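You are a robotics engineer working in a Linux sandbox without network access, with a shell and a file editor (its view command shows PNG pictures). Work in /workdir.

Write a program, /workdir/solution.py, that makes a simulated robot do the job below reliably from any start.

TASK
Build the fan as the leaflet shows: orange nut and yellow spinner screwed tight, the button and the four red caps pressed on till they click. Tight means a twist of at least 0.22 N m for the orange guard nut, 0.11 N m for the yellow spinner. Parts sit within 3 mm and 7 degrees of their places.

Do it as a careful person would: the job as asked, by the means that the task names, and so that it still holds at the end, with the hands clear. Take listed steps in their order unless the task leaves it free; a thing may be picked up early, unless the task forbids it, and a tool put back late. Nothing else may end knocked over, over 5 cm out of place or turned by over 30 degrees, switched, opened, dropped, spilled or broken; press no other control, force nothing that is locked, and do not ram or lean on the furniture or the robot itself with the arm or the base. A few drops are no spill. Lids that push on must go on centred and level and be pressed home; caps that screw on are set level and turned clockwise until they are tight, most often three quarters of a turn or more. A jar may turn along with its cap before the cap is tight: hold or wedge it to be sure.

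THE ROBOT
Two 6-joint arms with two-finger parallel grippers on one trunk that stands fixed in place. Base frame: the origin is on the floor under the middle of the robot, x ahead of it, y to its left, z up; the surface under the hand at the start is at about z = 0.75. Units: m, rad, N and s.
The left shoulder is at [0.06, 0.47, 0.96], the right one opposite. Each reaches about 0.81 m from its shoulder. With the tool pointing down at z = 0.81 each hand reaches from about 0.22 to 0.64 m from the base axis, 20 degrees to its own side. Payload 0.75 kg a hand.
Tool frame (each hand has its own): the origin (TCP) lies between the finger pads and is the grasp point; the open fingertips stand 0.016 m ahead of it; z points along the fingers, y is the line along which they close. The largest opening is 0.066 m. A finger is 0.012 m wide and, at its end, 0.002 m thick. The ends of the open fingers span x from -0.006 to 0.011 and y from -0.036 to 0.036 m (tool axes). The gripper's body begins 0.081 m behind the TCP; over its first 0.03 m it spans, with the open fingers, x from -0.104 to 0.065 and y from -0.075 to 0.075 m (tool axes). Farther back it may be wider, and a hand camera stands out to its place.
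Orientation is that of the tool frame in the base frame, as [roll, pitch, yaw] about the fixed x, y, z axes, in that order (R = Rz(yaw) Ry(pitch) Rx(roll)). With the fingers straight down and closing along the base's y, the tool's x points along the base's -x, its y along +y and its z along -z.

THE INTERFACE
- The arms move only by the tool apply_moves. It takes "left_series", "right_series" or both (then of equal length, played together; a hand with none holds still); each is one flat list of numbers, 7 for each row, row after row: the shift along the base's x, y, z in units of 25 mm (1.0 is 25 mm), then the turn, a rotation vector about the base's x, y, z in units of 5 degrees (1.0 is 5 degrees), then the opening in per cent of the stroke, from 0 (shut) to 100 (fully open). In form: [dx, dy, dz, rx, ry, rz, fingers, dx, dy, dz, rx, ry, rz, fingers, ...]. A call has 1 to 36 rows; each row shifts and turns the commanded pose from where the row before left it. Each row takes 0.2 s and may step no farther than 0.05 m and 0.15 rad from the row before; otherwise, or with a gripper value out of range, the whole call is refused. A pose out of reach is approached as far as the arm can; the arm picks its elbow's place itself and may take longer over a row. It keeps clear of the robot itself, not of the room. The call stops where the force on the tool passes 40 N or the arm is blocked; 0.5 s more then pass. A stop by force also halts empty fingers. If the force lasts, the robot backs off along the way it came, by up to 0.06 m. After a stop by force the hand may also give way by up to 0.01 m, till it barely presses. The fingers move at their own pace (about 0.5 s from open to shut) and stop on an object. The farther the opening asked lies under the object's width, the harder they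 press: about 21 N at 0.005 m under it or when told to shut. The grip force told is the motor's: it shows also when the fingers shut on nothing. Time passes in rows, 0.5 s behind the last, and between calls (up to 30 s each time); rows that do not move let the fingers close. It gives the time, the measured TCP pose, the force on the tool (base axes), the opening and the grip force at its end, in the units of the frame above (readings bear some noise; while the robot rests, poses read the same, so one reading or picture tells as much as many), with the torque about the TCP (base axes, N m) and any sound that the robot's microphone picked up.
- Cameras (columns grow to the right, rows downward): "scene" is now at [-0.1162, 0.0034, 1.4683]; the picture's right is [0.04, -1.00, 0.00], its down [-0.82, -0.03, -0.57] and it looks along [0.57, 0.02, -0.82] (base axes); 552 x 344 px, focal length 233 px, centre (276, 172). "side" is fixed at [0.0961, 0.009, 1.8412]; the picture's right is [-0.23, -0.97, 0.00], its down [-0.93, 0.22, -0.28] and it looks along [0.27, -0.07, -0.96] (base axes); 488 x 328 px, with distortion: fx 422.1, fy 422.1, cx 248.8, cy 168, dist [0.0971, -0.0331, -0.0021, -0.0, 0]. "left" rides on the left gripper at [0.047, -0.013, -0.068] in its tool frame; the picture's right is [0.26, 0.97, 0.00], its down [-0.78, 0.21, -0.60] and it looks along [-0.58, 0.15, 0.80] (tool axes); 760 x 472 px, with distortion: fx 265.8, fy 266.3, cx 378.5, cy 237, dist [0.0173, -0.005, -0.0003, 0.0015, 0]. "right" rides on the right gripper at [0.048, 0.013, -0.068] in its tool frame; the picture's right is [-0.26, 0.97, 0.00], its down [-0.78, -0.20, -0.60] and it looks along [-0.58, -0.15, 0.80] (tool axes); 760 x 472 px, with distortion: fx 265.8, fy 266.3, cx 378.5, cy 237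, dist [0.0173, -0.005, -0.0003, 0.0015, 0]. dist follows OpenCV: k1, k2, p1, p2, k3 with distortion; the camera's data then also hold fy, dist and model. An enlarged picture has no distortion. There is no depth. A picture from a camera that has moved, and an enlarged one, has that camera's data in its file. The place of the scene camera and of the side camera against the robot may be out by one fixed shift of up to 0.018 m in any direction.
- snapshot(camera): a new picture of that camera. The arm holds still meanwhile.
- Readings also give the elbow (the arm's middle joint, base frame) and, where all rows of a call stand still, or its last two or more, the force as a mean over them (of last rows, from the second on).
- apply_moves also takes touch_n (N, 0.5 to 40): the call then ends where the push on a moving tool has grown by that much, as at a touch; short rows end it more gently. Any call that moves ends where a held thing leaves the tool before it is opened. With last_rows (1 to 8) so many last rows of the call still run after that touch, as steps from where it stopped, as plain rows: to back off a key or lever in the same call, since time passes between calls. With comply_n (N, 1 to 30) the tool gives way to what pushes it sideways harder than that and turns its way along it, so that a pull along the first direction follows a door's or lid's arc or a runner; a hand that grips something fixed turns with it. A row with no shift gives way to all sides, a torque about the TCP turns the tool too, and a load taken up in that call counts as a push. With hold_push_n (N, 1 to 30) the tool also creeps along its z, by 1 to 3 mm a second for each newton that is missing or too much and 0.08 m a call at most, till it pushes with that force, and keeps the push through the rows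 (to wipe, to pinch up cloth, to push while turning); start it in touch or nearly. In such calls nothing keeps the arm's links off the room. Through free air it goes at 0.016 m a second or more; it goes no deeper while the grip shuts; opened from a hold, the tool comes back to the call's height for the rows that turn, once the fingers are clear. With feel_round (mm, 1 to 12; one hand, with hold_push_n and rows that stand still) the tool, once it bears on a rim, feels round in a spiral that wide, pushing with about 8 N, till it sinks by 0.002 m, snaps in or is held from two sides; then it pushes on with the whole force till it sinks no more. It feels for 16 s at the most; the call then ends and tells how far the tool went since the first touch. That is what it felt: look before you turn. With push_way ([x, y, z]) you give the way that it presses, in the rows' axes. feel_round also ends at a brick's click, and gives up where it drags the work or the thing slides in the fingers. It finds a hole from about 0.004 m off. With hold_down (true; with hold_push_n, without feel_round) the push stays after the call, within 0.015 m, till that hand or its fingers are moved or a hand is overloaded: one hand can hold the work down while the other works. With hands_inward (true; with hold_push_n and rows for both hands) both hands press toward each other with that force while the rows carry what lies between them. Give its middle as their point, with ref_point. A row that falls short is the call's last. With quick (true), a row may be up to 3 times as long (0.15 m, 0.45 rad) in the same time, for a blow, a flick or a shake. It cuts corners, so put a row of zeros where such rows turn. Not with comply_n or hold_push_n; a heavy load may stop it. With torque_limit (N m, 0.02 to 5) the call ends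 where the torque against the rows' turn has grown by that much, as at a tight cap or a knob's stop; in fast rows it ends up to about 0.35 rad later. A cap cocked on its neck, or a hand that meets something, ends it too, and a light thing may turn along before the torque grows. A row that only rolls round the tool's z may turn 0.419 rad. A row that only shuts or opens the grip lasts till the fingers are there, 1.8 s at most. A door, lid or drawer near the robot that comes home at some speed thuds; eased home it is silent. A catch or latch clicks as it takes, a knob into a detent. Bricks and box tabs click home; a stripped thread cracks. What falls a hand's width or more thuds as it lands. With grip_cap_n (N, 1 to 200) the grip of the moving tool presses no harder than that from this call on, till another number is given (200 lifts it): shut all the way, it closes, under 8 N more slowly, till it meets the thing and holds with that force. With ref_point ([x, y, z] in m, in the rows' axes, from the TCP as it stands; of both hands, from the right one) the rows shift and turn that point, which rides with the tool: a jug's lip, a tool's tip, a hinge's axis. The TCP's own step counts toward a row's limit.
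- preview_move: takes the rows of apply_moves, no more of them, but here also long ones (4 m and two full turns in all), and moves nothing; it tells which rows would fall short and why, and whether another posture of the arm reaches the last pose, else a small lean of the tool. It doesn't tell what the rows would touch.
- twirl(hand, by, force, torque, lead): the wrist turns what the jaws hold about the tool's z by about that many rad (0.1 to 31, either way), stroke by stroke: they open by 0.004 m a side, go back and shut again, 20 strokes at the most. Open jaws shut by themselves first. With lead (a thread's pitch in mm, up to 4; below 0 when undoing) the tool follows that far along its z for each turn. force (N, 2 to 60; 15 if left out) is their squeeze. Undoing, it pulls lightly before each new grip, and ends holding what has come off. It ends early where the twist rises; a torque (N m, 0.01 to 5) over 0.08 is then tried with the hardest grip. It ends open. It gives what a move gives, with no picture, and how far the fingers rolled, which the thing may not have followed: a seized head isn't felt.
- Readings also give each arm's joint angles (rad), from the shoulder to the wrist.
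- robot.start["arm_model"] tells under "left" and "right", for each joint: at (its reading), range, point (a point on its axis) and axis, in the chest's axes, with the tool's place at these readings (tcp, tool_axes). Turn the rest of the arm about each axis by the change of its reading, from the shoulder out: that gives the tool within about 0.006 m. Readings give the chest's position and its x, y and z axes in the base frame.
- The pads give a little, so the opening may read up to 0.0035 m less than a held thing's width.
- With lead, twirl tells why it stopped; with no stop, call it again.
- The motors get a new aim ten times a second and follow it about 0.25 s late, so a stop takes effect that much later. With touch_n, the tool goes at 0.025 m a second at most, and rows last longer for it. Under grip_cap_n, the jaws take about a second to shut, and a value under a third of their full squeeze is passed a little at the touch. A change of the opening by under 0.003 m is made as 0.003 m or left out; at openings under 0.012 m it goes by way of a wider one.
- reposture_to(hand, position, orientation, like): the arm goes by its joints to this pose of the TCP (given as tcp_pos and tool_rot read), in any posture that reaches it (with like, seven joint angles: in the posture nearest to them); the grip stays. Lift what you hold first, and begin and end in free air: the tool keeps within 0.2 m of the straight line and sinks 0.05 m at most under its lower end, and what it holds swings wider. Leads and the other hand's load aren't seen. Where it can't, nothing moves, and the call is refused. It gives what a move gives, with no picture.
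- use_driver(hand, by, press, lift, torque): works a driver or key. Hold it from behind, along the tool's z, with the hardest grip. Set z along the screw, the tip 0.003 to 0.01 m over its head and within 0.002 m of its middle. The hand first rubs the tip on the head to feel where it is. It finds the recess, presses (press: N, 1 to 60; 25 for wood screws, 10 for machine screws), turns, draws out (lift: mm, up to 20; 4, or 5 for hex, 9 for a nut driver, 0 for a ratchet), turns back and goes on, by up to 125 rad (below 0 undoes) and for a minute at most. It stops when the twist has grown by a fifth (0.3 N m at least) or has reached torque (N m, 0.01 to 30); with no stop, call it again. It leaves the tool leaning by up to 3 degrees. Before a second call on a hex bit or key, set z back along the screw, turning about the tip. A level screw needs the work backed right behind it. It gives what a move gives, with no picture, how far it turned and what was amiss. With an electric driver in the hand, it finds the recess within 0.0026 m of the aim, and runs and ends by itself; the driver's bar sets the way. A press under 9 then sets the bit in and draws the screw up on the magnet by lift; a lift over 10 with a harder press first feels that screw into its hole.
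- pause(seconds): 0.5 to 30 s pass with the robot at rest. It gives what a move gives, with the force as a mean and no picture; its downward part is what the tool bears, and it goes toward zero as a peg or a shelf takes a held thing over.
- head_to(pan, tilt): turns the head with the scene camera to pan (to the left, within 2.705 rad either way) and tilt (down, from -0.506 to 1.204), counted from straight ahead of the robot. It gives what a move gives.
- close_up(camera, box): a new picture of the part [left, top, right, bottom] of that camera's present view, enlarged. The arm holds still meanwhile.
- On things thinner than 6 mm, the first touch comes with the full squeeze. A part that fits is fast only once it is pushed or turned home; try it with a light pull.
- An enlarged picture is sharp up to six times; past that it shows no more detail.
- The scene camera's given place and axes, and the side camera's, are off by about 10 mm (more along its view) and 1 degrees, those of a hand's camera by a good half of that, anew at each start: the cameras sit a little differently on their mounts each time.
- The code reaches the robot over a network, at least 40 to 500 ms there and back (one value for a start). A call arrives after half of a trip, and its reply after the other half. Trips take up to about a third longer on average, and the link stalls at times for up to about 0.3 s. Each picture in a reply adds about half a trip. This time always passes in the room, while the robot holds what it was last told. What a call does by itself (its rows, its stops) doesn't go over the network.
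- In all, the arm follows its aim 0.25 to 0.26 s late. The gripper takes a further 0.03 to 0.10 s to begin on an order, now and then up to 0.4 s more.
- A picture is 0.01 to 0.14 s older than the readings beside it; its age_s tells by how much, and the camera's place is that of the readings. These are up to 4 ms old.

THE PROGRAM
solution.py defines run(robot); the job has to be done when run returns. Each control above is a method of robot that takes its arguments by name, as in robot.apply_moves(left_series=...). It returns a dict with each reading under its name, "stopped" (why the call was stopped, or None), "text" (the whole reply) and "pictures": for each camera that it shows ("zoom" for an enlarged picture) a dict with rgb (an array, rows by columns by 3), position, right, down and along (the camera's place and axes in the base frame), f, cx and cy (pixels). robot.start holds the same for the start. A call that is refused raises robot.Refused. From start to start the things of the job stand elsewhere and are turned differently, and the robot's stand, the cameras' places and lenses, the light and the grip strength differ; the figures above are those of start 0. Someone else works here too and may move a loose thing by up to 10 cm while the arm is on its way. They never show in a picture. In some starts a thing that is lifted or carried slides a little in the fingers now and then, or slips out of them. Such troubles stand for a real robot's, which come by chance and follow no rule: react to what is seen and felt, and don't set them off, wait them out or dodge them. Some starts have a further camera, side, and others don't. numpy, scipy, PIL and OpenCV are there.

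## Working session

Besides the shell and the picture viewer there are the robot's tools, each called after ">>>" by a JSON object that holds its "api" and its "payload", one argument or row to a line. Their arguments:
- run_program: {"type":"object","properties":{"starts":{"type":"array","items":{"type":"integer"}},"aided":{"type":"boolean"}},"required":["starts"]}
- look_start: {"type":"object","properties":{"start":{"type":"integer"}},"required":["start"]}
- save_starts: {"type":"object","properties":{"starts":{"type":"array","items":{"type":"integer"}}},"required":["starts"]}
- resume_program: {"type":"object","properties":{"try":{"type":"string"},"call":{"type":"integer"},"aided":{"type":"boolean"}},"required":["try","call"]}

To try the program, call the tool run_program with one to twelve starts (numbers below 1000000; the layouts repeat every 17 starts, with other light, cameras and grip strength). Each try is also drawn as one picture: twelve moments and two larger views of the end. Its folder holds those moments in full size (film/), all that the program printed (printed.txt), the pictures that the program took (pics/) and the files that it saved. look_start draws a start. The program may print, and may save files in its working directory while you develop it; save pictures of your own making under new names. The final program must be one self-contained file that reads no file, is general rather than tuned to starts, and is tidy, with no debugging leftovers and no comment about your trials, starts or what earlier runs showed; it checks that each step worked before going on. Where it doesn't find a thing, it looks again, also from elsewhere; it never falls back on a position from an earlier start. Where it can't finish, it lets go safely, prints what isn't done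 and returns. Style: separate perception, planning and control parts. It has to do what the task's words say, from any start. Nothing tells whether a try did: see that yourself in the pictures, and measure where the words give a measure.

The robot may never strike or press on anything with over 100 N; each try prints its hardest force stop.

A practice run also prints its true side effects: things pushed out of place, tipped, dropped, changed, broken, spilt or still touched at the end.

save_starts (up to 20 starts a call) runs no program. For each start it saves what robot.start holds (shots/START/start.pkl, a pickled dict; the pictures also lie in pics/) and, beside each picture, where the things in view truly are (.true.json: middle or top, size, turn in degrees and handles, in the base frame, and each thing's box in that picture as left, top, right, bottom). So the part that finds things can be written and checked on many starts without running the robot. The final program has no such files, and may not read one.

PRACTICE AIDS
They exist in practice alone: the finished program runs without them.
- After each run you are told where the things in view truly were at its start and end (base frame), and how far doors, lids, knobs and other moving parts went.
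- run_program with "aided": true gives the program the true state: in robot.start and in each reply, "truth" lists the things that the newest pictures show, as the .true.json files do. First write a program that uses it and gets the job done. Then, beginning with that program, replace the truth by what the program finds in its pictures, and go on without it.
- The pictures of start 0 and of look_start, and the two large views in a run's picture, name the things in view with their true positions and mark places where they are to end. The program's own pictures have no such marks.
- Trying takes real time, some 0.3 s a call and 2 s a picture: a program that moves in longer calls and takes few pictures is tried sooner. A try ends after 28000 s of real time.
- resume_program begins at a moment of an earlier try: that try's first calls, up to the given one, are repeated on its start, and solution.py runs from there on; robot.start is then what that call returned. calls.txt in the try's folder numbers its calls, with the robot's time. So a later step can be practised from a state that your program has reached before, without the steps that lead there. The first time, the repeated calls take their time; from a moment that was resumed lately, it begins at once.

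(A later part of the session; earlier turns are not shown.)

```bash
cd /workdir; cat src/n_job.py; cat tmp/plan_c?.txt
```

```text
# ======================================================================================
# Control: the job
# ======================================================================================

MOST_ACTIONS = 70
MOST_SETBACKS = 16
MOST_TUGS = 3


class Job(Hands):
    """Works through the leaflet, and picks up again after setbacks."""

    def __init__(self, robot):
        super().__init__(robot)
        self.station = None         # where the fan is to be built
        self.surveyed = False

    @property
    def undone(self):
        return [self.pending] * bool(self.pending) + (self.world.steps_left if self.world else STEPS)

    def next_transfer(self):
        world, kind = self.world, self.world.steps_left[0].kind
        if not any(part.kind is kind for part in world.loose):
            raise Setback(f"the {kind.name} is nowhere to be seen")
        if self.station is not None and (stands_at(world, self.station) or not world.on_fan(REAR)):
            plan = plan_next(self.chains, world, self.station)
            if plan.part:
                return plan
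        self.station = plan_station(self.chains, world) if self.tugs < MOST_TUGS else world.foot.place
        plan = plan_next(self.chains, world, self.station)
        if not plan.part:
            raise Setback(f"no way is found to fit the {kind.name}")
        return plan

    def secure(self, step):
        """Looks at a part on its seat, and screws or presses it home if it is not there yet."""
        height = self.height_on_seat(step)
        if height is None:
            self.pending = None
            raise Setback(f"the {step.kind.name} is not on its seat")
        if self.fastened > (height > 2.5 * MM):
            self.pending = None
        elif step.twist:
            self.screw_on(step)
        else:
            self.push_on(step)

    def take_stock(self):
        """Finds everything afresh. A part may have dropped onto its seat or onto something, or been jolted off its seat."""
        world, shots = self.world, self.survey()
        step, self.mislaid, self.surveyed = self.mislaid, None, True
        if step and step.kind in missing_kinds(world):
            world.fit(Part(step.kind, lifted(world.seat(step), step.rest)), step)
            return self.expect(step)
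        if missing_kinds(world):
            self.seek_strays(shots)
        for step in list(world.fitted)[-1:]:
            if not step.rest and not self.pending:
                self.expect(step)

    def act(self):
        """Does the next thing that is due."""
        if self.load:
            return self.put_back()
        if not self.surveyed:
            self.take_stock()
        if self.pending:
            return self.secure(self.pending)
        for part in self.world.loose:
            if part.kind in SMALL and tilt_of(part.place) > 6 * DEG and not part.inspected:
                return self.inspect(part)
        plan = self.next_transfer()
        if plan.part in self.world.fan:
            self.drag(plan)
        elif self.take(plan):
            if plan.step:
                self.bring_home(plan.step)
            else:
                self.set_down(plan.spot, plan.hold)

    def put_back(self):
        """Leaves the part in the hand on the board, or on whatever is under it if there is no way to the board."""
        load = self.load
        self.surveyed = False
        plan = plan_unloading(load.arm.chain, self.world, load.plan)
        try:
            if plan.part:
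                self.set_down(plan.spot, plan.hold)
        finally:
            if self.load:
                load.arm.push(2, MOST_ROWS * ROW_TIME)
                self.let_go(load.arm, FULL_OPENING)

    def recover(self):
        """Frees the hands from whatever they were at."""
        self.surveyed = False
        if self.load and not self.load.arm.holds(self.load.kind):
            self.mislaid, self.load = self.load.plan.step, None
        obstacles = Obstacles(self.world)
        for arm in self.arms.values():
            with contextlib.suppress(Setback):
                if self.load and arm is self.load.arm:
                    arm.ease()
                    self.lift_clear()
                elif obstacles.room(arm.chain, arm.tool, arm.opening) < 10 * MM:
                    self.let_go(arm, min(FULL_OPENING, arm.opening + 8 * MM))

    def work(self):
        setbacks = 0
        for _ in range(MOST_ACTIONS):
            if not self.undone or setbacks > MOST_SETBACKS:
                break
            try:
                self.act()
            except Setback as setback:
                print(f"Setback: {setback}.")
                setbacks += 1
                self.recover()

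    def finish(self):
        """Leaves nothing in the hands and takes them clear of the work."""
        with contextlib.suppress(Setback):
            if self.load:
                self.put_back()
        self.recover()
        for arm in self.arms.values():
            with contextlib.suppress(Setback):
                self.park(arm)


def run(robot):
    job = Job(robot)
    try:
        job.begin()
        job.work()
        job.finish()
    except Setback as setback:
        print(f"Stopped: {setback}.")
    if job.undone:
        print("Not done: " + ", ".join(step.kind.name for step in job.undone) + ".")
    else:
        print("The fan is built.")
9 76+387s (155,-115) 10.3/14.6 (82,-85) 10.7/10.4 (97,-131) 11.2/11.0 (112,-100) 11.3/11.5 (155,-115) 11.4/15.9 (97,-70) 11.8/10.3 (126,-85) 12.2/13.2 (82,-115) 12.2/10.8
3 358+474s (82,-58) 18.7/23.4 (82,-103) 19.8/28.7 (82,-58) 20.3/25.1 (68,-88) 20.6/27.2 (97,-118) 21.6/36.1 (68,-133) 22.5/34.1 (97,-133) 23.0/35.6 (82,-148) 24.1/34.9
4 87+209s (68,-26) 18.6/31.4 (82,35) 19.3/28.9 (82,50) 19.5/25.8 (97,65) 19.8/22.8 (82,-56) 20.2/29.9 (68,80) 20.7/23.3 (97,-41) 21.1/30.6 (112,80) 21.7/28.5
6 74+104s (82,-70) 13.3/11.1 (155,-146) 13.9/18.9 (97,-100) 13.9/14.0 (97,-85) 14.4/12.4 (155,-85) 14.6/16.1 (155,-146) 14.8/19.4 (126,-115) 14.9/17.6 (112,-70) 14.9/11.3
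12 52+107s (82,54) 17.8/22.1 (112,-51) 19.0/26.9 (97,85) 19.2/23.8 (112,69) 19.4/26.1 (68,85) 19.9/27.9 (82,115) 20.2/22.9 (97,100) 21.2/20.2 (126,115) 21.6/23.2
7 60+1100s (117,99) 48.5/72.9 (68,-71) 25.8/55.3 (82,-86) 26.8/1030.4 (68,-41) 28.9/51.2 (68,65) 30.0/60.3 (68,-116) 30.5/1038.9 (68,-116) 30.9/1037.4 (112,-101) 31.9/1037.8 (82,80) 32.7/54.1
8 79+305s (68,-96) 26.4/30.9 (68,-96) 27.2/30.7 (97,-111) 36.2/43.3 (68,-141) 40.0/41.5 (82,-126) 40.5/38.1 (68,-186) 47.9/53.2 (82,-231) 48.2/918.2 (68,-186) 48.4/46.9
10 71+265s (82,-101) 25.4/42.0 (68,-71) 26.2/31.8 (97,-86) 27.4/40.3 (97,-86) 27.6/38.5 (68,-116) 27.7/64.0 (82,-131) 28.0/68.4 (97,-131) 28.4/51.3 (68,-41) 29.4/32.2
11 43+79s (82,-65) 14.1/16.7 (97,-81) 14.7/19.8 (140,-96) 17.3/24.7 (112,-50) 17.4/17.8 (112,-81) 17.8/20.4 (68,-96) 18.0/22.7 (68,-81) 18.3/22.1 (126,-126) 20.2/31.2
```

```bash
cd /workdir; cat src/l_crew.py; cat src/f_track.py
```

```text
# ======================================================================================
# Control: looking about
# ======================================================================================

HEAD_TILT = 0.96
PARKED = {"left": pose([0.28, 0.5, 1.04], facing(0)), "right": pose([0.28, -0.5, 1.04], facing(0))}
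# Views of a landmark: the hand's heading against the arm's, its lean, how far short it stops, and its height.
FOOT_VIEWS = [(0, 0, 0.12, 0.99), (1.3, 0, 0.12, 0.99), (-1.3, 0, 0.12, 0.99), (0, 0.5, 0.14, 0.98)]
GUARD_VIEWS = [(0, 0.4, 0.18, 0.92), (1.3, 0, 0.1, 0.92), (2.5, 0, 0.1, 0.92), (-1.3, 0, 0.1, 0.92),
               (-2.5, 0, 0.1, 0.92)]
FAN_VIEWS = [(0, 0.1, 0.03, 1.03), (1.3, 0.1, 0.03, 1.03), (-1.3, 0.1, 0.03, 1.03)]
SWEEP_VIEWS = [(0, 0.25, 0.14, 1.0), (1.2, 0.1, 0.1, 1.0), (-1.2, 0.1, 0.1, 1.0)]


def viewpoint(chain, point, turn, tilt, short, height):
    yaw = heading(point - chain.shoulder) + turn
    return chain.drawn_in(pose(np.r_[(point - short * level(yaw))[:2], height], facing(yaw, tilt)), 15 * MM)


def around(kind, place, margin=12 * MM):
    """Points that frame a part in a picture."""
    outline = circle(kind.radius + margin, 8)
    return apply(place, np.vstack([np.c_[outline, np.full(8, z)] for z in (-margin, kind.height + margin)]))


class Crew:
    """The arms and cameras, and what they have found out about the work place."""

    def __init__(self, robot):
        self.link = Link(robot)
        self.arms = {side: Arm(self.link, side) for side in PARKED}
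        self.chains = {side: arm.chain for side, arm in self.arms.items()}
        self.scene = self.world = None

    def shoot(self, camera, lens, subjects=(), opening=None):
        """A wide view, and an enlarged one of each set of points."""
        shot = lens.shot([View(self.link.call("snapshot", camera=camera)["pictures"][camera], lens.gains)], opening)
        for points in subjects:
            box = shot.views[0].box_around(apply(inverse(shot.camera), points))
            if box[2] - box[0] < 0.8 * shot.views[0].size[0]:
                shot.views.append(View(self.link.call("close_up", camera=camera, box=box)["pictures"]["zoom"], lens.gains))
        return shot

    def look(self, arm, *subjects):
        return self.shoot(arm.side, arm.lens, subjects, arm.opening)

    def overview(self, board):
        """The whole board as the head sees it, enlarged in three tiles."""
        tile = np.array(list(itertools.product((-0.2, 0.25), (-0.19, 0.19), (0, 0.06))))
        return self.shoot("scene", self.scene, [apply(board, tile + [0, y, 0]) for y in (0.33, -0.33, 0)])

    def travel(self, arm, target, opening=None, load=None):
        """Takes a hand through free air, while the other one keeps out of the way."""
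        for other in self.arms.values():
            if other is not arm and target is not PARKED[arm.side]:
                self.park(other)
        path = plan_route(arm.chain, arm.angles, target, Obstacles(self.world), max(arm.opening, opening or 0), load,
                          1.0 if load is None else 0.7)
        if path is None:
            arm.chain.failed.append(target)
            raise Setback(f"the {arm.side} hand finds no free way")
        arm.fingers = arm.fingers if opening is None else opening
        arm.follow(path)
        arm.learn_aim()

    def park(self, arm):
        if length(arm.miss(PARKED[arm.side])) > 50 * MM:
            self.travel(arm, PARKED[arm.side])

    def try_viewpoint(self, arm, target):
        """Takes an open hand to a viewpoint, if that can be reached safely."""
        if not np.isfinite(arm.chain.strain(target)):
            return False
        if Obstacles(self.world).room(arm.chain, target, FULL_OPENING) < 20 * MM:
            return False
        self.travel(arm, target, FULL_OPENING)
        return True

    def bring_eye_to(self, part, axis=None):
        """Takes a hand to where its camera has a part before it from close by, and gives that arm."""
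        side, tool = plan_viewpoint(self.chains, self.world, part, axis)
        if side is None:
            raise Setback(f"no hand can be brought to have a close look at the {part.kind.name}")
        self.travel(self.arms[side], tool, FULL_OPENING)
        return self.arms[side]

    def eye_on(self, part):
        """An arm whose camera has a part before it from close by; one is taken there if need be."""
        for arm in self.arms.values():
            ahead = apply(inverse(arm.tool @ arm.lens.mount), middle_of(part.kind, part.place))
            if length(ahead) < 0.24 and angle_between(ahead, UP) < 50 * DEG:
                return arm
        return self.bring_eye_to(part)

    def begin(self):
        """Clears the head's view, finds the board and the large parts and learns the errors of cameras and joints."""
        for arm in self.arms.values():
            arm.learn_aim()
            arm.fingers = FULL_OPENING
            arm.follow(arc(arm.chain, arm.angles, PARKED[arm.side], 1.0))
        for tilt in (HEAD_TILT, HEAD_TILT - 0.1, HEAD_TILT + 0.1):
            shot = self.first_look(tilt)
            if self.world:
                break
        else:
            raise Setback("the board or the fan's foot is nowhere to be seen")
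        landmarks = self.world.parts
        sightings = [sight_landmark(self.scene, shot, part, self.world.without(part).loose, 6 * MM) for part in landmarks]
        for arm in self.arms.values():
            self.calibrate_arm(arm, sightings)
        self.world.loose = [part for part in self.world.loose if not self.world.is_astray(part)]

    def first_look(self, tilt):
        self.link.call("head_to", pan=0.0, tilt=tilt)
        wide = View(self.link.call("snapshot", camera="scene")["pictures"]["scene"])
        self.scene = Lens(wide.told)
        self.scene.gains = white_balance(self.scene.shot([wide]), WORK_PLACE, (0.08, 0.25))
        shot = self.shoot("scene", self.scene)
        board = find_board(shot)
        if board is not None:
            shot = self.overview(board)
            feet = search(shot, FOOT, board[:3, 3], BOARD_HALF)
            if feet and feet[0][0] > LEAST_SCORE[FOOT]:
                self.world = World(board, Part(FOOT, feet[0][1]), [])
                find_missing(shot, self.world, (REAR, PROPELLER, FRONT), 0.3)
        return shot

    def calibrate_arm(self, arm, sightings):
        """Looks at the large parts from several postures, and at the fingers."""
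        world, lens = self.world, arm.lens
        lenses = [self.scene] + [other.lens for other in self.arms.values()]
        guard = min(world.loose or [world.foot],
                    key=lambda part: length(part.place[:3, 3] - arm.chain.shoulder) + (part.kind is PROPELLER))
        views = [(world.foot, view) for view in FOOT_VIEWS] + [(guard, view) for view in GUARD_VIEWS]
        fingers = marks = 0
        for landmark, view in views:
            if not self.try_viewpoint(arm, viewpoint(arm.chain, landmark.place[:3, 3], *view)):
                continue
            if not marks:
                lens.gains = lens.gains * white_balance(self.look(arm), world.board[:3, 3], BOARD_HALF - 0.04, world.parts)
            shot = self.look(arm)
            found = [sight_fingers(lens, shot.views[0], arm.opening, fingers < 2)]
            found += [sight_landmark(lens, shot, part, [other for other in world.parts if other is not part],
                                     80 * MM if marks < 2 else 10 * MM if marks < 4 else 5 * MM) for part in world.parts]
            fingers, marks = fingers + bool(found[0]), marks + any(found[1:])
            sightings += found
            calibrate(lenses, [sighting for sighting in sightings if sighting])
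        arm.open_to(30 * MM)
        tips = self.look(arm, apply(arm.tool, level_grid(np.zeros(3), (0.03, 0.03), 0.03).reshape(-1, 3)))
        sightings.append(sight_fingers(lens, tips.views[-1], arm.opening, False))
        calibrate(lenses, [sighting for sighting in sightings if sighting])
        if marks < 3 or not fingers:
            raise Setback(f"the {arm.side} hand's camera does not show the parts and the fingers well enough")

    def survey(self):
        """Finds the board, the fan and the loose parts afresh, from the head and then from the hands. Gives the shots."""
        world = self.world
        for arm in self.arms.values():
            self.park(arm)
        shot = self.overview(world.board)
        board = find_board(shot)
        world.board = world.board if board is None else board
        world.loose = [part for part in world.loose if still_there(shot, world, part)]
        fan_found = track_fan(shot, world, 4 * MM) or track_fan(shot, world, 130 * MM)
        if fan_found and world.fan[-1].kind is REAR:        # no nut holds it on its key yet
            track_fan(shot, world.up_to(STEPS[1]), 130 * MM, world.fan[-1:])
        find_missing(shot, world, dict.fromkeys(missing_kinds(world)))
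        shots = [shot]
        for view, y in itertools.product(SWEEP_VIEWS, (-0.3, -0.1, 0.1, 0.3)):
            if fan_found and not missing_kinds(world):
                break
            arm = self.arms["left" if y > 0 else "right"]
            if self.try_viewpoint(arm, viewpoint(arm.chain, apply(world.board, [0, y, 0]), *view)):
                shots.append(self.look(arm))
                fan_found = fan_found or track_fan(shots[-1], world, 130 * MM)
                find_missing(shots[-1], world, dict.fromkeys(missing_kinds(world)))
        if not fan_found:
            raise Setback("the fan is nowhere to be seen")
        return shots

    def seek_strays(self, shots):
        """Looks down at the fan from all round, and adds to the world the missing parts that lie on top of something."""
        world = self.world
        for arm, view in itertools.product(self.arms.values(), FAN_VIEWS):
            if self.try_viewpoint(arm, viewpoint(arm.chain, world.foot.place[:3, 3], *view)):
                shots.append(self.look(arm))
        for kind in dict.fromkeys(missing_kinds(world)):
            place = find_stray(shots, world, kind)
            if place is not None:
                world.loose.append(Part(kind, place))

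# ======================================================================================
# Perception: finding the parts and the fan
# ======================================================================================

LEAST_SCORE = {FOOT: 0.35, REAR: 0.2, FRONT: 0.13, GUARDS: 0.13, PROPELLER: 0.45, NUT: 0.22, SPINNER: 0.35,
               BUTTON: 0.25, CAP: 0.35}
LEAST_SHARE = 0.4
LEVEL = np.array([0.4, 0.4, 5]) * DEG       # how far a part that stands on the board may be turned from a guess


def lying_pose(kind):
    """A part on its side over the origin, its top towards x."""
    return pose([-kind.height / 2, 0, kind.radius], rot_y(np.pi / 2))


def middle_of(kind, place):
    return apply(place, kind.height / 2 * UP)


def is_near(kind, place, other, turn):
    """Whether two poses of a part are the same, but for the errors of measuring and for this much of a turn."""
    turned = length(difference(place, other)[3:]) if kind.period else angle_between(place[:3, 2], other[:3, 2])
    return length(middle_of(kind, place) - middle_of(kind, other)) < 10 * MM and turned < turn


def settled(kind, place):
    """Where a part ends up on the board once it is let go at a pose just over it."""
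    if tilt_of(place) < 1:
        return lifted(righted(place), BOARD_TOP - place[2, 3])
    return pose(np.r_[middle_of(kind, place)[:2], BOARD_TOP], rot_z(heading(place[:3, 2]))) @ lying_pose(kind)


def end_for_end(kind, place):
    return place @ pose(kind.height * UP, rot_y(np.pi))


def stances(kind, point, world):
    """The ways in which a small part may rest over a point, likeliest first, as (pose, doubt of the turn) pairs."""
    beyond, doubt = world.beyond_board(point), 6 * MM
    if beyond < doubt:
        yield pose(np.r_[point[:2], BOARD_TOP]), LEVEL * [1, 1, 0.01]
    if beyond > kind.radius - doubt:
        yield pose(np.r_[point[:2], TABLE_TOP]), LEVEL * [1, 1, 0.01]
    if -doubt < beyond < kind.radius + doubt:
        outwards = unit([world.beyond_board(point + 1e-3 * axis) - beyond for axis in np.eye(3)])
        slope = np.arcsin((BOARD_TOP - TABLE_TOP) / (1.4 * kind.radius))
        leaning = pose(rotation=rot(np.cross(UP, outwards) * slope))
        middle = np.r_[point[:2], TABLE_TOP + kind.radius * np.sin(slope) + kind.height / 2 * np.cos(slope)]
        yield shifted(leaning, middle - middle_of(kind, leaning)), np.array([10, 10, 0.05]) * DEG
    for yaw in np.arange(12) * 30 * DEG:
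        yield pose(np.r_[point[:2], world.floor(point)], rot_z(yaw)) @ lying_pose(kind), np.array([2, 2, 15]) * DEG


def settle_small(shot, kind, point, world, others):
    """Fits a small part that was seen over a point, whichever way it rests."""
    best = None
    for rank, (guess, turn) in enumerate(stances(kind, point, world)):
        fit = measure(shot, kind, guess, others, np.array([5, 5, 1]) * MM, turn, 5 * MM)
        fit.share -= 0.04 * (tilt_of(guess) > 1)
        if best is None or fit.share > best.share + 0.02:
            best = fit
        if best.share > 0.93 and rank == 0:
            break
    return best


def hole_contrast(shot, kind, place, height):
    """How much the middle of one end of a knob stands out from the ring around it. A bright one may be a gleam."""
    rings = [np.c_[circle(radius, 16), np.full(16, height)] for radius in (1 * MM, 2.2 * MM, 5 * MM, 6 * MM)]
    rgb = shot.colours(apply(place, np.array(rings)))[0]
    darker = np.log(np.median(rgb[2:].sum(-1)) + 20) - np.log(rgb[:2].sum(-1) + 20)
    return float(np.maximum(darker, -0.4 * darker).mean())


def right_way_round(shot, kind, place):
    """Turns a knob's pose end for end if the end that faces the camera shows that it is the other one."""
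    facing_share = unit(shot.camera[:3, 3] - middle_of(kind, place)) @ place[:3, 2]
    if kind is NUT or abs(facing_share) < 0.3:
        return place
    top_shows = facing_share > 0
    holed = hole_contrast(shot, kind, place, kind.height * top_shows) > 0.2
    return end_for_end(kind, place) if holed == top_shows else place


def fit_candidate(shot, kind, place, world, others):
    """Fits a part at a place that a search has turned up."""
    if kind in SMALL:
        return settle_small(shot, kind, place[:3, 3], world, others)
    astride = world.beyond_board(place[:3, 3]) > -kind.radius and kind is not FOOT
    shift, turn = np.array([5, 5, 3 if astride else 1]) * MM, 4 * DEG if astride else LEVEL
    return measure(shot, kind, place, others, shift, turn, 7 * MM)


def refit(shot, world, part):
    """The best fit for a loose part that should be near its known place; None if nothing like it shows there."""
    kind, others = part.kind, world.without(part).parts
    point = middle_of(kind, part.place)
    floor = np.r_[point[:2], world.floor(point)]
    yaws = heading(part.place[:3, 0]) + np.arange(-3, 4) * 4 * DEG if kind.period else None
    found = [place for score, place in search(shot, kind, floor, (0.025, 0.025), yaws) if score > LEAST_SCORE[kind]]
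    if kind in SMALL:
        found = sorted(found, key=lambda place: length(place[:2, 3] - point[:2])) + [pose(floor)]
    fits = [fit_candidate(shot, kind, place, world, others) for place in found[:1] if not world.is_astray(part)]
    if not fits or fits[0].share < 0.9:
        fits.append(measure(shot, kind, part.place, others, 4 * MM, 5 * DEG, 6 * MM))
        fits[-1].share -= 0.05
    best = max(fits, key=lambda fit: fit.share)
    return best if best.share > LEAST_SHARE + 0.15 * (kind in SMALL) else None


def refind(shot, world, part):
    """The present pose of a loose part, turned like its known one where it looks the same; None if it is gone."""
    fit, kind = refit(shot, world, part), part.kind
    if fit is None or kind not in SMALL:
        return fit and fit.place
    place = fit.place if fit.place[:3, 2] @ part.place[:3, 2] > -0.7 else end_for_end(kind, fit.place)
    if not part.inspected or not is_near(kind, place, part.place, 30 * DEG):
        place = right_way_round(shot, kind, place)
    return pose(place[:3, 3], rot_between(part.place[:3, 2], place[:3, 2]) @ part.place[:3, :3])


def still_there(shot, world, part):
    fit = measure(shot, part.kind, part.place, world.without(part).parts, 1.5 * MM, 1 * DEG, 4 * MM)
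    return fit.share > (0.7 if part.kind in SMALL else 0.35 if part.kind is FRONT else 0.5)


def accounted_for(shot, kind, place, parts):
    """Whether what was found at a place lies within one of these parts, or in line with one as the camera sees it."""
    eye, point = shot.camera[:3, 3], middle_of(kind, place)
    for part in parts:
        middle = middle_of(part.kind, part.place)
        if part.kind is not FOOT and length(middle - point) < 0.7 * max(part.kind.radius, kind.radius) + 6 * MM:
            return True
        if part.kind.paint == kind.paint and length(np.cross(middle - eye, unit(point - eye))) < part.kind.radius + 5 * MM:
            return True
    ray = apply(inverse(shot.camera), point)
    return bool(first_hits(ray[None] / ray[2], shot.bodies(parts))[0][0] < ray[2]) and kind in SMALL


def missing_kinds(world):
    return [kind for kind in (REAR, PROPELLER, FRONT, NUT, SPINNER, CAP, BUTTON)
            for _ in range(sum(s.kind is kind for s in world.steps_left) - sum(p.kind is kind for p in world.loose))]


def is_other_guard(shot, world, kind, fit):
    """Whether a fit of one guard is rather a view of the other one."""
    other = {REAR: FRONT, FRONT: REAR}.get(kind)
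    rival = other and refit(shot, world, Part(other, settled(other, fit.place)))
    return bool(rival) and rival.share > fit.share + 0.05


def find_missing(shot, world, kinds, least=0.5):
    """Adds to the world whichever of its missing parts of these kinds the shot shows."""
    for kind in kinds:
        for score, place in search(shot, kind, world.board[:3, 3], BOARD_HALF + [0.07, 0.14]):
            if kind not in missing_kinds(world) or score < LEAST_SCORE[kind]:
                break
            if not accounted_for(shot, kind, place, world.parts):
                fit = fit_candidate(shot, kind, place, world, world.parts)
                if fit.share > (0.3 if kind is FRONT else least) and not is_other_guard(shot, world, kind, fit):
                    world.loose.append(Part(kind, fit.place))


def as_one(parts):
    """Parts as one kind, in the frame of the first."""
    frame = inverse(parts[0].place)
    return Kind("group", joined(*((part.kind.mesh, frame @ part.place) for part in parts)), parts[0].kind.paint)


def track_fan(shot, world, within, load=(), least=LEAST_SHARE):
    """Brings the fan's pose up to date, which may be this far off. Tells whether the fan was found."""
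    anchor = world.on_fan(REAR) or world.foot
    kind = GUARDS if world.on_fan(FRONT) else anchor.kind
    others = [part for part in (*world.parts, *load) if part is not anchor and (kind, part.kind) != (GUARDS, FRONT)]
    guess = righted(anchor.place)
    guess[2, 3] = BOARD_TOP + (anchor.kind is REAR) * STEPS[1].home[2, 3]
    shift, turn, reach = np.array([3, 3, 1]) * MM, LEVEL, 3 * MM
    if within > 5 * MM:
        turns = min(kind.period / 2, 25 * within if kind is FOOT else 12 * within)
        found = search(shot, kind, guess[:3, 3], (within, within), heading(guess[:3, 0]) + np.arange(-turns, turns, 0.06))
        if not found or found[0][0] < 0.5 * LEAST_SCORE[kind]:
            return False
        guess, reach = found[0][1], 6 * MM
        moved = guess @ inverse(anchor.place)
        others = [Part(part.kind, moved @ part.place) if part in world.fan else part for part in others]
    elif any(part.kind in (REAR, FRONT) for part in load):
        shift, turn, reach, least = np.array([1, 1, 0.7]) * MM, 0.5 * DEG, 2 * MM, 0.25
    shape = as_one([anchor, world.on_fan(FRONT)]) if kind is GUARDS else kind
    fit = measure(shot, shape, guess, others, shift, turn, reach)
    yaw = rear_turn(shot, fit.place, [*world.loose, *load]) if anchor.kind is REAR else 0
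    if abs(yaw) > 1 * DEG:
        turned = fit.place @ pose(rotation=rot_z(yaw))
        others = [Part(part.kind, turned @ inverse(guess) @ part.place) if part.kind is CAP and part in world.fan else part
                  for part in others]
        fit = max(fit, measure(shot, shape, turned, others, shift, turn, reach), key=lambda fit: fit.share)
    if fit.share < least or fit.share * fit.count < 16:
        return False
    world.move_fan(fit.place @ inverse(anchor.place))
    return True


def locate_fan(shot, world, load=()):
    """Tracks the fan in ever wider bounds, in case it has been moved. Failing that, a poorer match in place will do."""
    return (any(track_fan(shot, world, within, load) for within in (4 * MM, 25 * MM, 125 * MM))
            or track_fan(shot, world, 4 * MM, load, 0.8 * LEAST_SHARE))


def seated_pose(shot, world, step, known):
    """The pose of a part that was last known to be about on its seat; None if it does not show there."""
    seat, play, best = world.seat(step), 0.6 if step.kind in SMALL else 2, None
    over = inverse(seat) @ known
    yaws = heading(over[:3, 0]) + np.arange(0, 90 if step.kind is PROPELLER else 1, 6) * DEG
    shift, turn = np.array([play, play, 4]) * MM, np.array([2, 2, 3]) * DEG
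    tries = [(seat @ pose(over[2, 3] * UP, rot_z(yaw)), 1, 0) for yaw in yaws]
    for guess, scale, handicap in tries + [(known, 1, 0.1), (known, 2.5, 0.15)] * (step.kind not in SMALL):
        fit = measure(shot, step.kind, guess, world.parts, scale * shift, scale * turn, scale * 4 * MM)
        best = fit if best is None or fit.share > best.share + handicap else best
        if best.share > 0.8:
            break
    return best.place if best.share > LEAST_SHARE else None


def is_seated(step, error):
    """Whether a part with this pose in the frame of its home is on its seat, though perhaps not yet fastened."""
    tilt, turn = (7 * DEG, np.inf) if step.kind in SMALL or step.kind is PROPELLER else (2.2 * DEG, 4 * DEG)
    return (length(error[:2, 3]) < 3.5 * MM and error[2, 3] < step.rest + 3.5 * MM and tilt_of(error) < tilt
            and abs(heading(error[:3, 0])) < turn)


def held_pose(shot, kind, held, others):
    """A held part's pose in the tool frame; None if it does not show. It may have drooped, slid or tipped there."""
    shift, turn = np.array([3, 0.4, 3]) * MM, np.array([1, 5, 2]) * DEG
    if kind is REAR:
        shift, turn = np.array([5, 2, 8]) * MM, np.array([6, 6, 3]) * DEG
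    if kind in SMALL:
        moved = [pose(PAD, rot_y(angle)) @ pose(-PAD) @ held for angle in (-20 * DEG, 20 * DEG)]
    else:
        moved = [inverse(shot.tool) @ lifted(shot.tool @ held, -depth) for depth in (6 * MM, 12 * MM)]
    best = None
    for guess, scale, handicap in [(held, 1, 0), (held, 3, 0.03)] + [(guess, 1.5, 0.1) for guess in moved]:
        fit = measure(shot, kind, shot.tool @ guess, others, scale * shift, scale * turn, scale * 4 * MM, shot.tool[:3, :3])
        best = fit if best is None or fit.share > best.share + handicap else best
        if best.share > 0.85:
            break
    return inverse(shot.tool) @ best.place if best.share > LEAST_SHARE else None
```

```bash
cd /workdir; kill 16196 16197; grep -E " cost |plan_station|PRINT" runs/072_start77/trace.txt | head -30; echo; for r in runs/06[3-9]_* runs/07*; do echo -n "$(basename $r): "; grep -E "bring_home|take" $r/trace.txt | grep -i "rear" | grep -E "cost" | head -3 | tr '\n' '|' | cut -c1-250; echo; done | head -80
```

```text
  58   plan_station 
  58  -> right button [290.9  -7.5 757.2] tilt 0.0 yaw 0.0 err [-1.1 -1.5 -0.3] tilt 0 tilt -8 cost 0.1 step 0  (65s)
  58 take right button [290.9  -7.5 757.2] tilt 0.0 yaw 0.0 err [-1.1 -1.5 -0.3] tilt 0 tilt -8 cost 0.1 step 0
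  58   grasp right button [290.9  -7.5 757.2] tilt 0.0 yaw 0.0 err [-1.1 -1.5 -0.3] tilt 0 tilt -8 cost 0.1 step 0
 100  -> right nut [ 583.2 -183.4  756.7] tilt 0.6 yaw 0.0 err [-2.7 -1.4 -0.3] tilt 0 tilt -8 cost 0.7 to [ 405. -295.  757.]  (3s)
 100 take right nut [ 583.2 -183.4  756.7] tilt 0.6 yaw 0.0 err [-2.7 -1.4 -0.3] tilt 0 tilt -8 cost 0.7 to [ 405. -295.  757.]
 100   grasp right nut [ 583.2 -183.4  756.7] tilt 0.6 yaw 0.0 err [-2.7 -1.4 -0.3] tilt 0 tilt -8 cost 0.7 to [ 405. -295.  757.]
 133  -> right foot [485.4 -41.3 756.2] tilt 0.1 yaw -179.7 err [ 0.2 -2.3 -0.7] tilt 0 tilt 15 cost 0.4 to [ 445.  -110.5  757. ]  
 133 drag right foot [485.4 -41.3 756.2] tilt 0.1 yaw -179.7 err [ 0.2 -2.3 -0.7] tilt 0 tilt 15 cost 0.4 to [ 445.  -110.5  757. ]
 133   grasp right foot [485.4 -41.3 756.2] tilt 0.1 yaw -179.7 err [ 0.2 -2.3 -0.7] tilt 0 tilt 15 cost 0.4 to [ 445.  -110.5  757. ]
 164  -> left rear guard [500.2 258.8 757.3] tilt 0.2 yaw -0.1 err [ 0.1 -1.3 -0.3] tilt 0 yaw -90.0 tilt 33 cost 2.1 step 1  
 164 take left rear guard [500.2 258.8 757.3] tilt 0.2 yaw -0.1 err [ 0.1 -1.3 -0.3] tilt 0 yaw -90.0 tilt 33 cost 2.1 step 1
 164   grasp left rear guard [500.2 258.8 757.3] tilt 0.2 yaw -0.1 err [ 0.1 -1.3 -0.3] tilt 0 yaw -90.0 tilt 33 cost 2.1 step 1
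 180 PRINT Setback: the fan is not where it was.
 202  -> left rear guard [545.1 264.9 757.6] tilt 0.0 yaw 162.7 err [ 0.1 -2.1 -0. ] tilt 0 yaw 73.0 tilt 33 cost 2.1 step 1  
 202 take left rear guard [545.1 264.9 757.6] tilt 0.0 yaw 162.7 err [ 0.1 -2.1 -0. ] tilt 0 yaw 73.0 tilt 33 cost 2.1 step 1
 202   grasp left rear guard [545.1 264.9 757.6] tilt 0.0 yaw 162.7 err [ 0.1 -2.1 -0. ] tilt 0 yaw 73.0 tilt 33 cost 2.1 step 1
 216 PRINT Setback: the fan is not where it was.
 240  -> left rear guard [544.7 264.1 757.6] tilt 0.1 yaw 159.9 err [-0.3 -1.9 -0. ] tilt 0 yaw 70.0 tilt 33 cost 2.2 step 1  
 240 take left rear guard [544.7 264.1 757.6] tilt 0.1 yaw 159.9 err [-0.3 -1.9 -0. ] tilt 0 yaw 70.0 tilt 33 cost 2.2 step 1
 240   grasp left rear guard [544.7 264.1 757.6] tilt 0.1 yaw 159.9 err [-0.3 -1.9 -0. ] tilt 0 yaw 70.0 tilt 33 cost 2.2 step 1
 254 PRINT Setback: the fan is not where it was.
 278  -> left rear guard [545.9 264.7 757.3] tilt 0.1 yaw 163.3 err [-0.1 -1.4 -0.3] tilt 0 yaw 73.0 tilt 33 cost 2.1 step 1  
 278 take left rear guard [545.9 264.7 757.3] tilt 0.1 yaw 163.3 err [-0.1 -1.4 -0.3] tilt 0 yaw 73.0 tilt 33 cost 2.1 step 1
 278   grasp left rear guard [545.9 264.7 757.3] tilt 0.1 yaw 163.3 err [-0.1 -1.4 -0.3] tilt 0 yaw 73.0 tilt 33 cost 2.1 step 1
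 292 PRINT Setback: the fan is not where it was.
 301 PRINT Setback: the left arm stopped: stopped in row 19 (left hand): the held thing left the tool; the commanded pose is now the measured one.
 306  -> left rear guard [526.1 160.1 757.2] tilt 0.4 yaw 50.2 err [-0.8 -1.1 -0.4] tilt 0 yaw 50.0 tilt 33 cost 2.2 step 1  
 306 take left rear guard [526.1 160.1 757.2] tilt 0.4 yaw 50.2 err [-0.8 -1.1 -0.4] tilt 0 yaw 50.0 tilt 33 cost 2.2 step 1
 306   grasp left rear guard [526.1 160.1 757.2] tilt 0.4 yaw 50.2 err [-0.8 -1.1 -0.4] tilt 0 yaw 50.0 tilt 33 cost 2.2 step 1

063_start24:  301 take left rear guard [553.7 407.5 757.2] tilt 0.0 yaw -0.3 err [ 3.7 -2.5 -0.4] tilt 0 yaw -90.0 tilt 15 cost 0.5 step 1|

063_start25:  247 take left rear guard [607.4 360.5 758.1] tilt 0.2 yaw 86.6 err [ 8.3 -1.6  0.5] tilt 0 yaw 86.0 tilt 33 cost 2.4 step 1| 282 take left rear guard [635.4 352.7 757.3] tilt 0.3 yaw 72.1 err [ 7.4 -1.4 -0.3] tilt 0 yaw 72.0 tilt 33 cost 2.5 step 1|

063_start26:  158 take left rear guard [500.  258.2 757.3] tilt 0.1 yaw -0.0 err [ 0.  -1.8 -0.3] tilt 0 yaw -90.0 tilt 15 cost 0.6 step 1|

063_start27:  235 take left rear guard [546.6 412.9 756.7] tilt 0.1 yaw 0.3 err [-3.4  2.9 -0.9] tilt 0 yaw -90.0 tilt 0 cost 0.1 step 1|

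063_start28:  206 take left rear guard [496.9 309.9 757.3] tilt 0.0 yaw -0.1 err [-3.1 -0.2 -0.3] tilt 0 yaw -90.0 tilt 0 cost 0.1 step 1|

063_start29:  199 take left rear guard [493.  469.3 756.4] tilt 0.2 yaw 1.2 err [-7.   9.3 -1.2] tilt 0 yaw -90.0 tilt 0 cost 0.0 step 1|

063_start30: 
063_start31:  136 take left rear guard [497.5 490.3 758.2] tilt 0.3 yaw 10.5 err [-0.6  0.2  0.6] tilt 0 yaw -170.0 tilt 0 cost 0.0 step 1|

063_start32:  174 take left rear guard [503.  409.  756.2] tilt 0.2 yaw 86.4 err [ 3.1  4.  -1.4] tilt 0 yaw 176.0 tilt 0 cost 0.1 step 1|

063_start33:  233 take left rear guard [499.9 309.3 756.8] tilt 0.1 yaw -0.0 err [-0.2 -0.7 -0.8] tilt 0 yaw -90.0 tilt 0 cost 0.0 step 1|

063_start34:  242 take left rear guard [496.8 316.6 757.4] tilt 0.1 yaw 0.9 err [-3.2  6.6 -0.2] tilt 0 yaw -90.0 tilt 0 cost 0.1 step 1|

063_start35:  221 take left rear guard [547.5 459.3 756.4] tilt 0.1 yaw 0.0 err [-2.4 -0.8 -1.2] tilt 0 yaw -90.0 tilt 0 cost 0.0 step 1|

064_start2: 
065_start30:  243 take left rear guard [495.4 462.9 757. ] tilt 0.0 yaw 0.6 err [-4.7  2.9 -0.6] tilt 0 yaw -90.0 tilt 0 cost 0.0 step 1|

065_start36:  296 take left rear guard [543.7 459.8 757.1] tilt 0.3 yaw 0.0 err [-6.2 -0.1 -0.5] tilt 0 yaw -90.0 tilt 0 cost 0.1 step 1|

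065_start37:  201 take left rear guard [547.1 363.5 757. ] tilt 0.1 yaw 0.1 err [-0.9  0.4 -0.6] tilt 0 yaw -90.0 tilt 8 cost 0.2 step 1|

065_start38:  238 take left rear guard [498.  504.5 759.1] tilt 0.1 yaw 5.8 err [1.9 4.4 1.5] tilt 0 yaw -175.0 tilt 0 cost 0.0 step 1|

065_start39:  283 take left rear guard [609.1 354.2 754.7] tilt 0.2 yaw -0.6 err [ 9.2 -5.7 -2.9] tilt 0 yaw -90.0 tilt 33 cost 2.1 step 1|

065_start40:  162 take left rear guard [544.4 173.1 756.9] tilt 0.1 yaw 0.1 err [ 0.4 -4.  -0.7] tilt 0 yaw 1.0 tilt 8 cost 0.1 step 1|

065_start41:  309 take left rear guard [554.  407.4 757.2] tilt 0.0 yaw -0.3 err [ 4.  -2.6 -0.4] tilt 0 yaw -90.0 tilt 15 cost 0.4 step 1|

065_start42:  269 take left rear guard [606.8 361.2 758.4] tilt 0.3 yaw 86.6 err [ 7.8 -0.9  0.8] tilt 0 yaw 86.0 tilt 28 cost 2.0 step 1|

065_start43:  184 take left rear guard [499.9 258.7 757.2] tilt 0.2 yaw -0.0 err [-0.1 -1.4 -0.4] tilt 0 yaw -90.0 tilt 15 cost 0.4 step 1|

065_start44:  266 take left rear guard [546.1 413.3 756.6] tilt 0.1 yaw 0.4 err [-3.8  3.3 -1. ] tilt 0 yaw -90.0 tilt 8 cost 0.1 step 1|

065_start45:  211 take left rear guard [496.9 310.  757.1] tilt 0.1 yaw -0.1 err [-3.1  0.  -0.5] tilt 0 yaw -90.0 tilt 8 cost 0.1 step 1|

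065_start46:  245 take left rear guard [493.  468.5 756.3] tilt 0.1 yaw 1.2 err [-7.   8.5 -1.3] tilt 0 yaw -90.0 tilt 0 cost 0.0 step 1|

066_start44: 
067_start42: 
068_start47:  240 take left rear guard [494.4 462.6 757.4] tilt 0.1 yaw 0.7 err [-5.5  2.6 -0.2] tilt 0 yaw -90.0 tilt 0 cost 0.0 step 1|

068_start48:  139 take left rear guard [496.  491.1 758.6] tilt 0.4 yaw 10.6 err [-2.   0.9  1. ] tilt 0 yaw -170.0 tilt 0 cost 0.0 step 1|

068_start49:  196 take left rear guard [503.5 408.1 756.1] tilt 0.1 yaw 86.2 err [ 3.5  3.1 -1.5] tilt 0 yaw 176.0 tilt 0 cost 0.1 step 1|

068_start50:  240 take left rear guard [499.7 309.4 756.8] tilt 0.1 yaw 0.0 err [-0.3 -0.6 -0.8] tilt 0 yaw -90.0 tilt 0 cost 0.0 step 1|

068_start51:  249 take left rear guard [496.6 316.5 757.5] tilt 0.2 yaw 1.0 err [-3.5  6.4 -0.1] tilt 0 yaw -90.0 tilt 0 cost 0.0 step 1|

068_start52:  225 take left rear guard [546.7 459.8 756.5] tilt 0.1 yaw 0.1 err [-3.2 -0.3 -1.1] tilt 0 yaw -90.0 tilt 0 cost 0.0 step 1|

068_start53:  277 take left rear guard [545.3 460.8 756.4] tilt 0.1 yaw 0.0 err [-4.7  0.8 -1.2] tilt 0 yaw -90.0 tilt 15 cost 0.3 step 1|

068_start54:  204 take left rear guard [547.  363.5 756.9] tilt 0.0 yaw 0.2 err [-1.   0.5 -0.7] tilt 0 yaw -90.0 tilt 8 cost 0.2 step 1|

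068_start55:  240 take left rear guard [497.8 502.  757.4] tilt 0.1 yaw 5.8 err [ 1.8  2.  -0.2] tilt 0 yaw -175.0 tilt 0 cost 0.0 step 1|

068_start56:  269 take left rear guard [608.  355.2 757. ] tilt 0.0 yaw -0.6 err [ 8.  -4.8 -0.6] tilt 0 yaw -90.0 tilt 33 cost 2.2 step 1|

068_start57:  165 take left rear guard [543.9 172.5 757. ] tilt 0.0 yaw 0.1 err [-0.1 -4.5 -0.6] tilt 0 yaw 1.0 tilt 8 cost 0.1 step 1|

068_start58:  218 take left rear guard [553.9 407.9 757. ] tilt 0.0 yaw -0.3 err [ 3.8 -2.1 -0.6] tilt 0 yaw -90.0 tilt 0 cost 0.0 step 1|

069_start59:  280 take left rear guard [606.6 361.  758.4] tilt 0.3 yaw 86.6 err [ 7.5 -1.2  0.8] tilt 0 yaw 86.0 tilt 33 cost 2.0 step 1|

069_start60:  185 take left rear guard [500.2 258.8 757.5] tilt 0.1 yaw -0.1 err [ 0.2 -1.2 -0.1] tilt 0 yaw -90.0 tilt 15 cost 0.5 step 1|

069_start61:  281 take left rear guard [547.  411.9 756.6] tilt 0.1 yaw 0.2 err [-3.   1.9 -1. ] tilt 0 yaw -90.0 tilt 15 cost 0.3 step 1|
```

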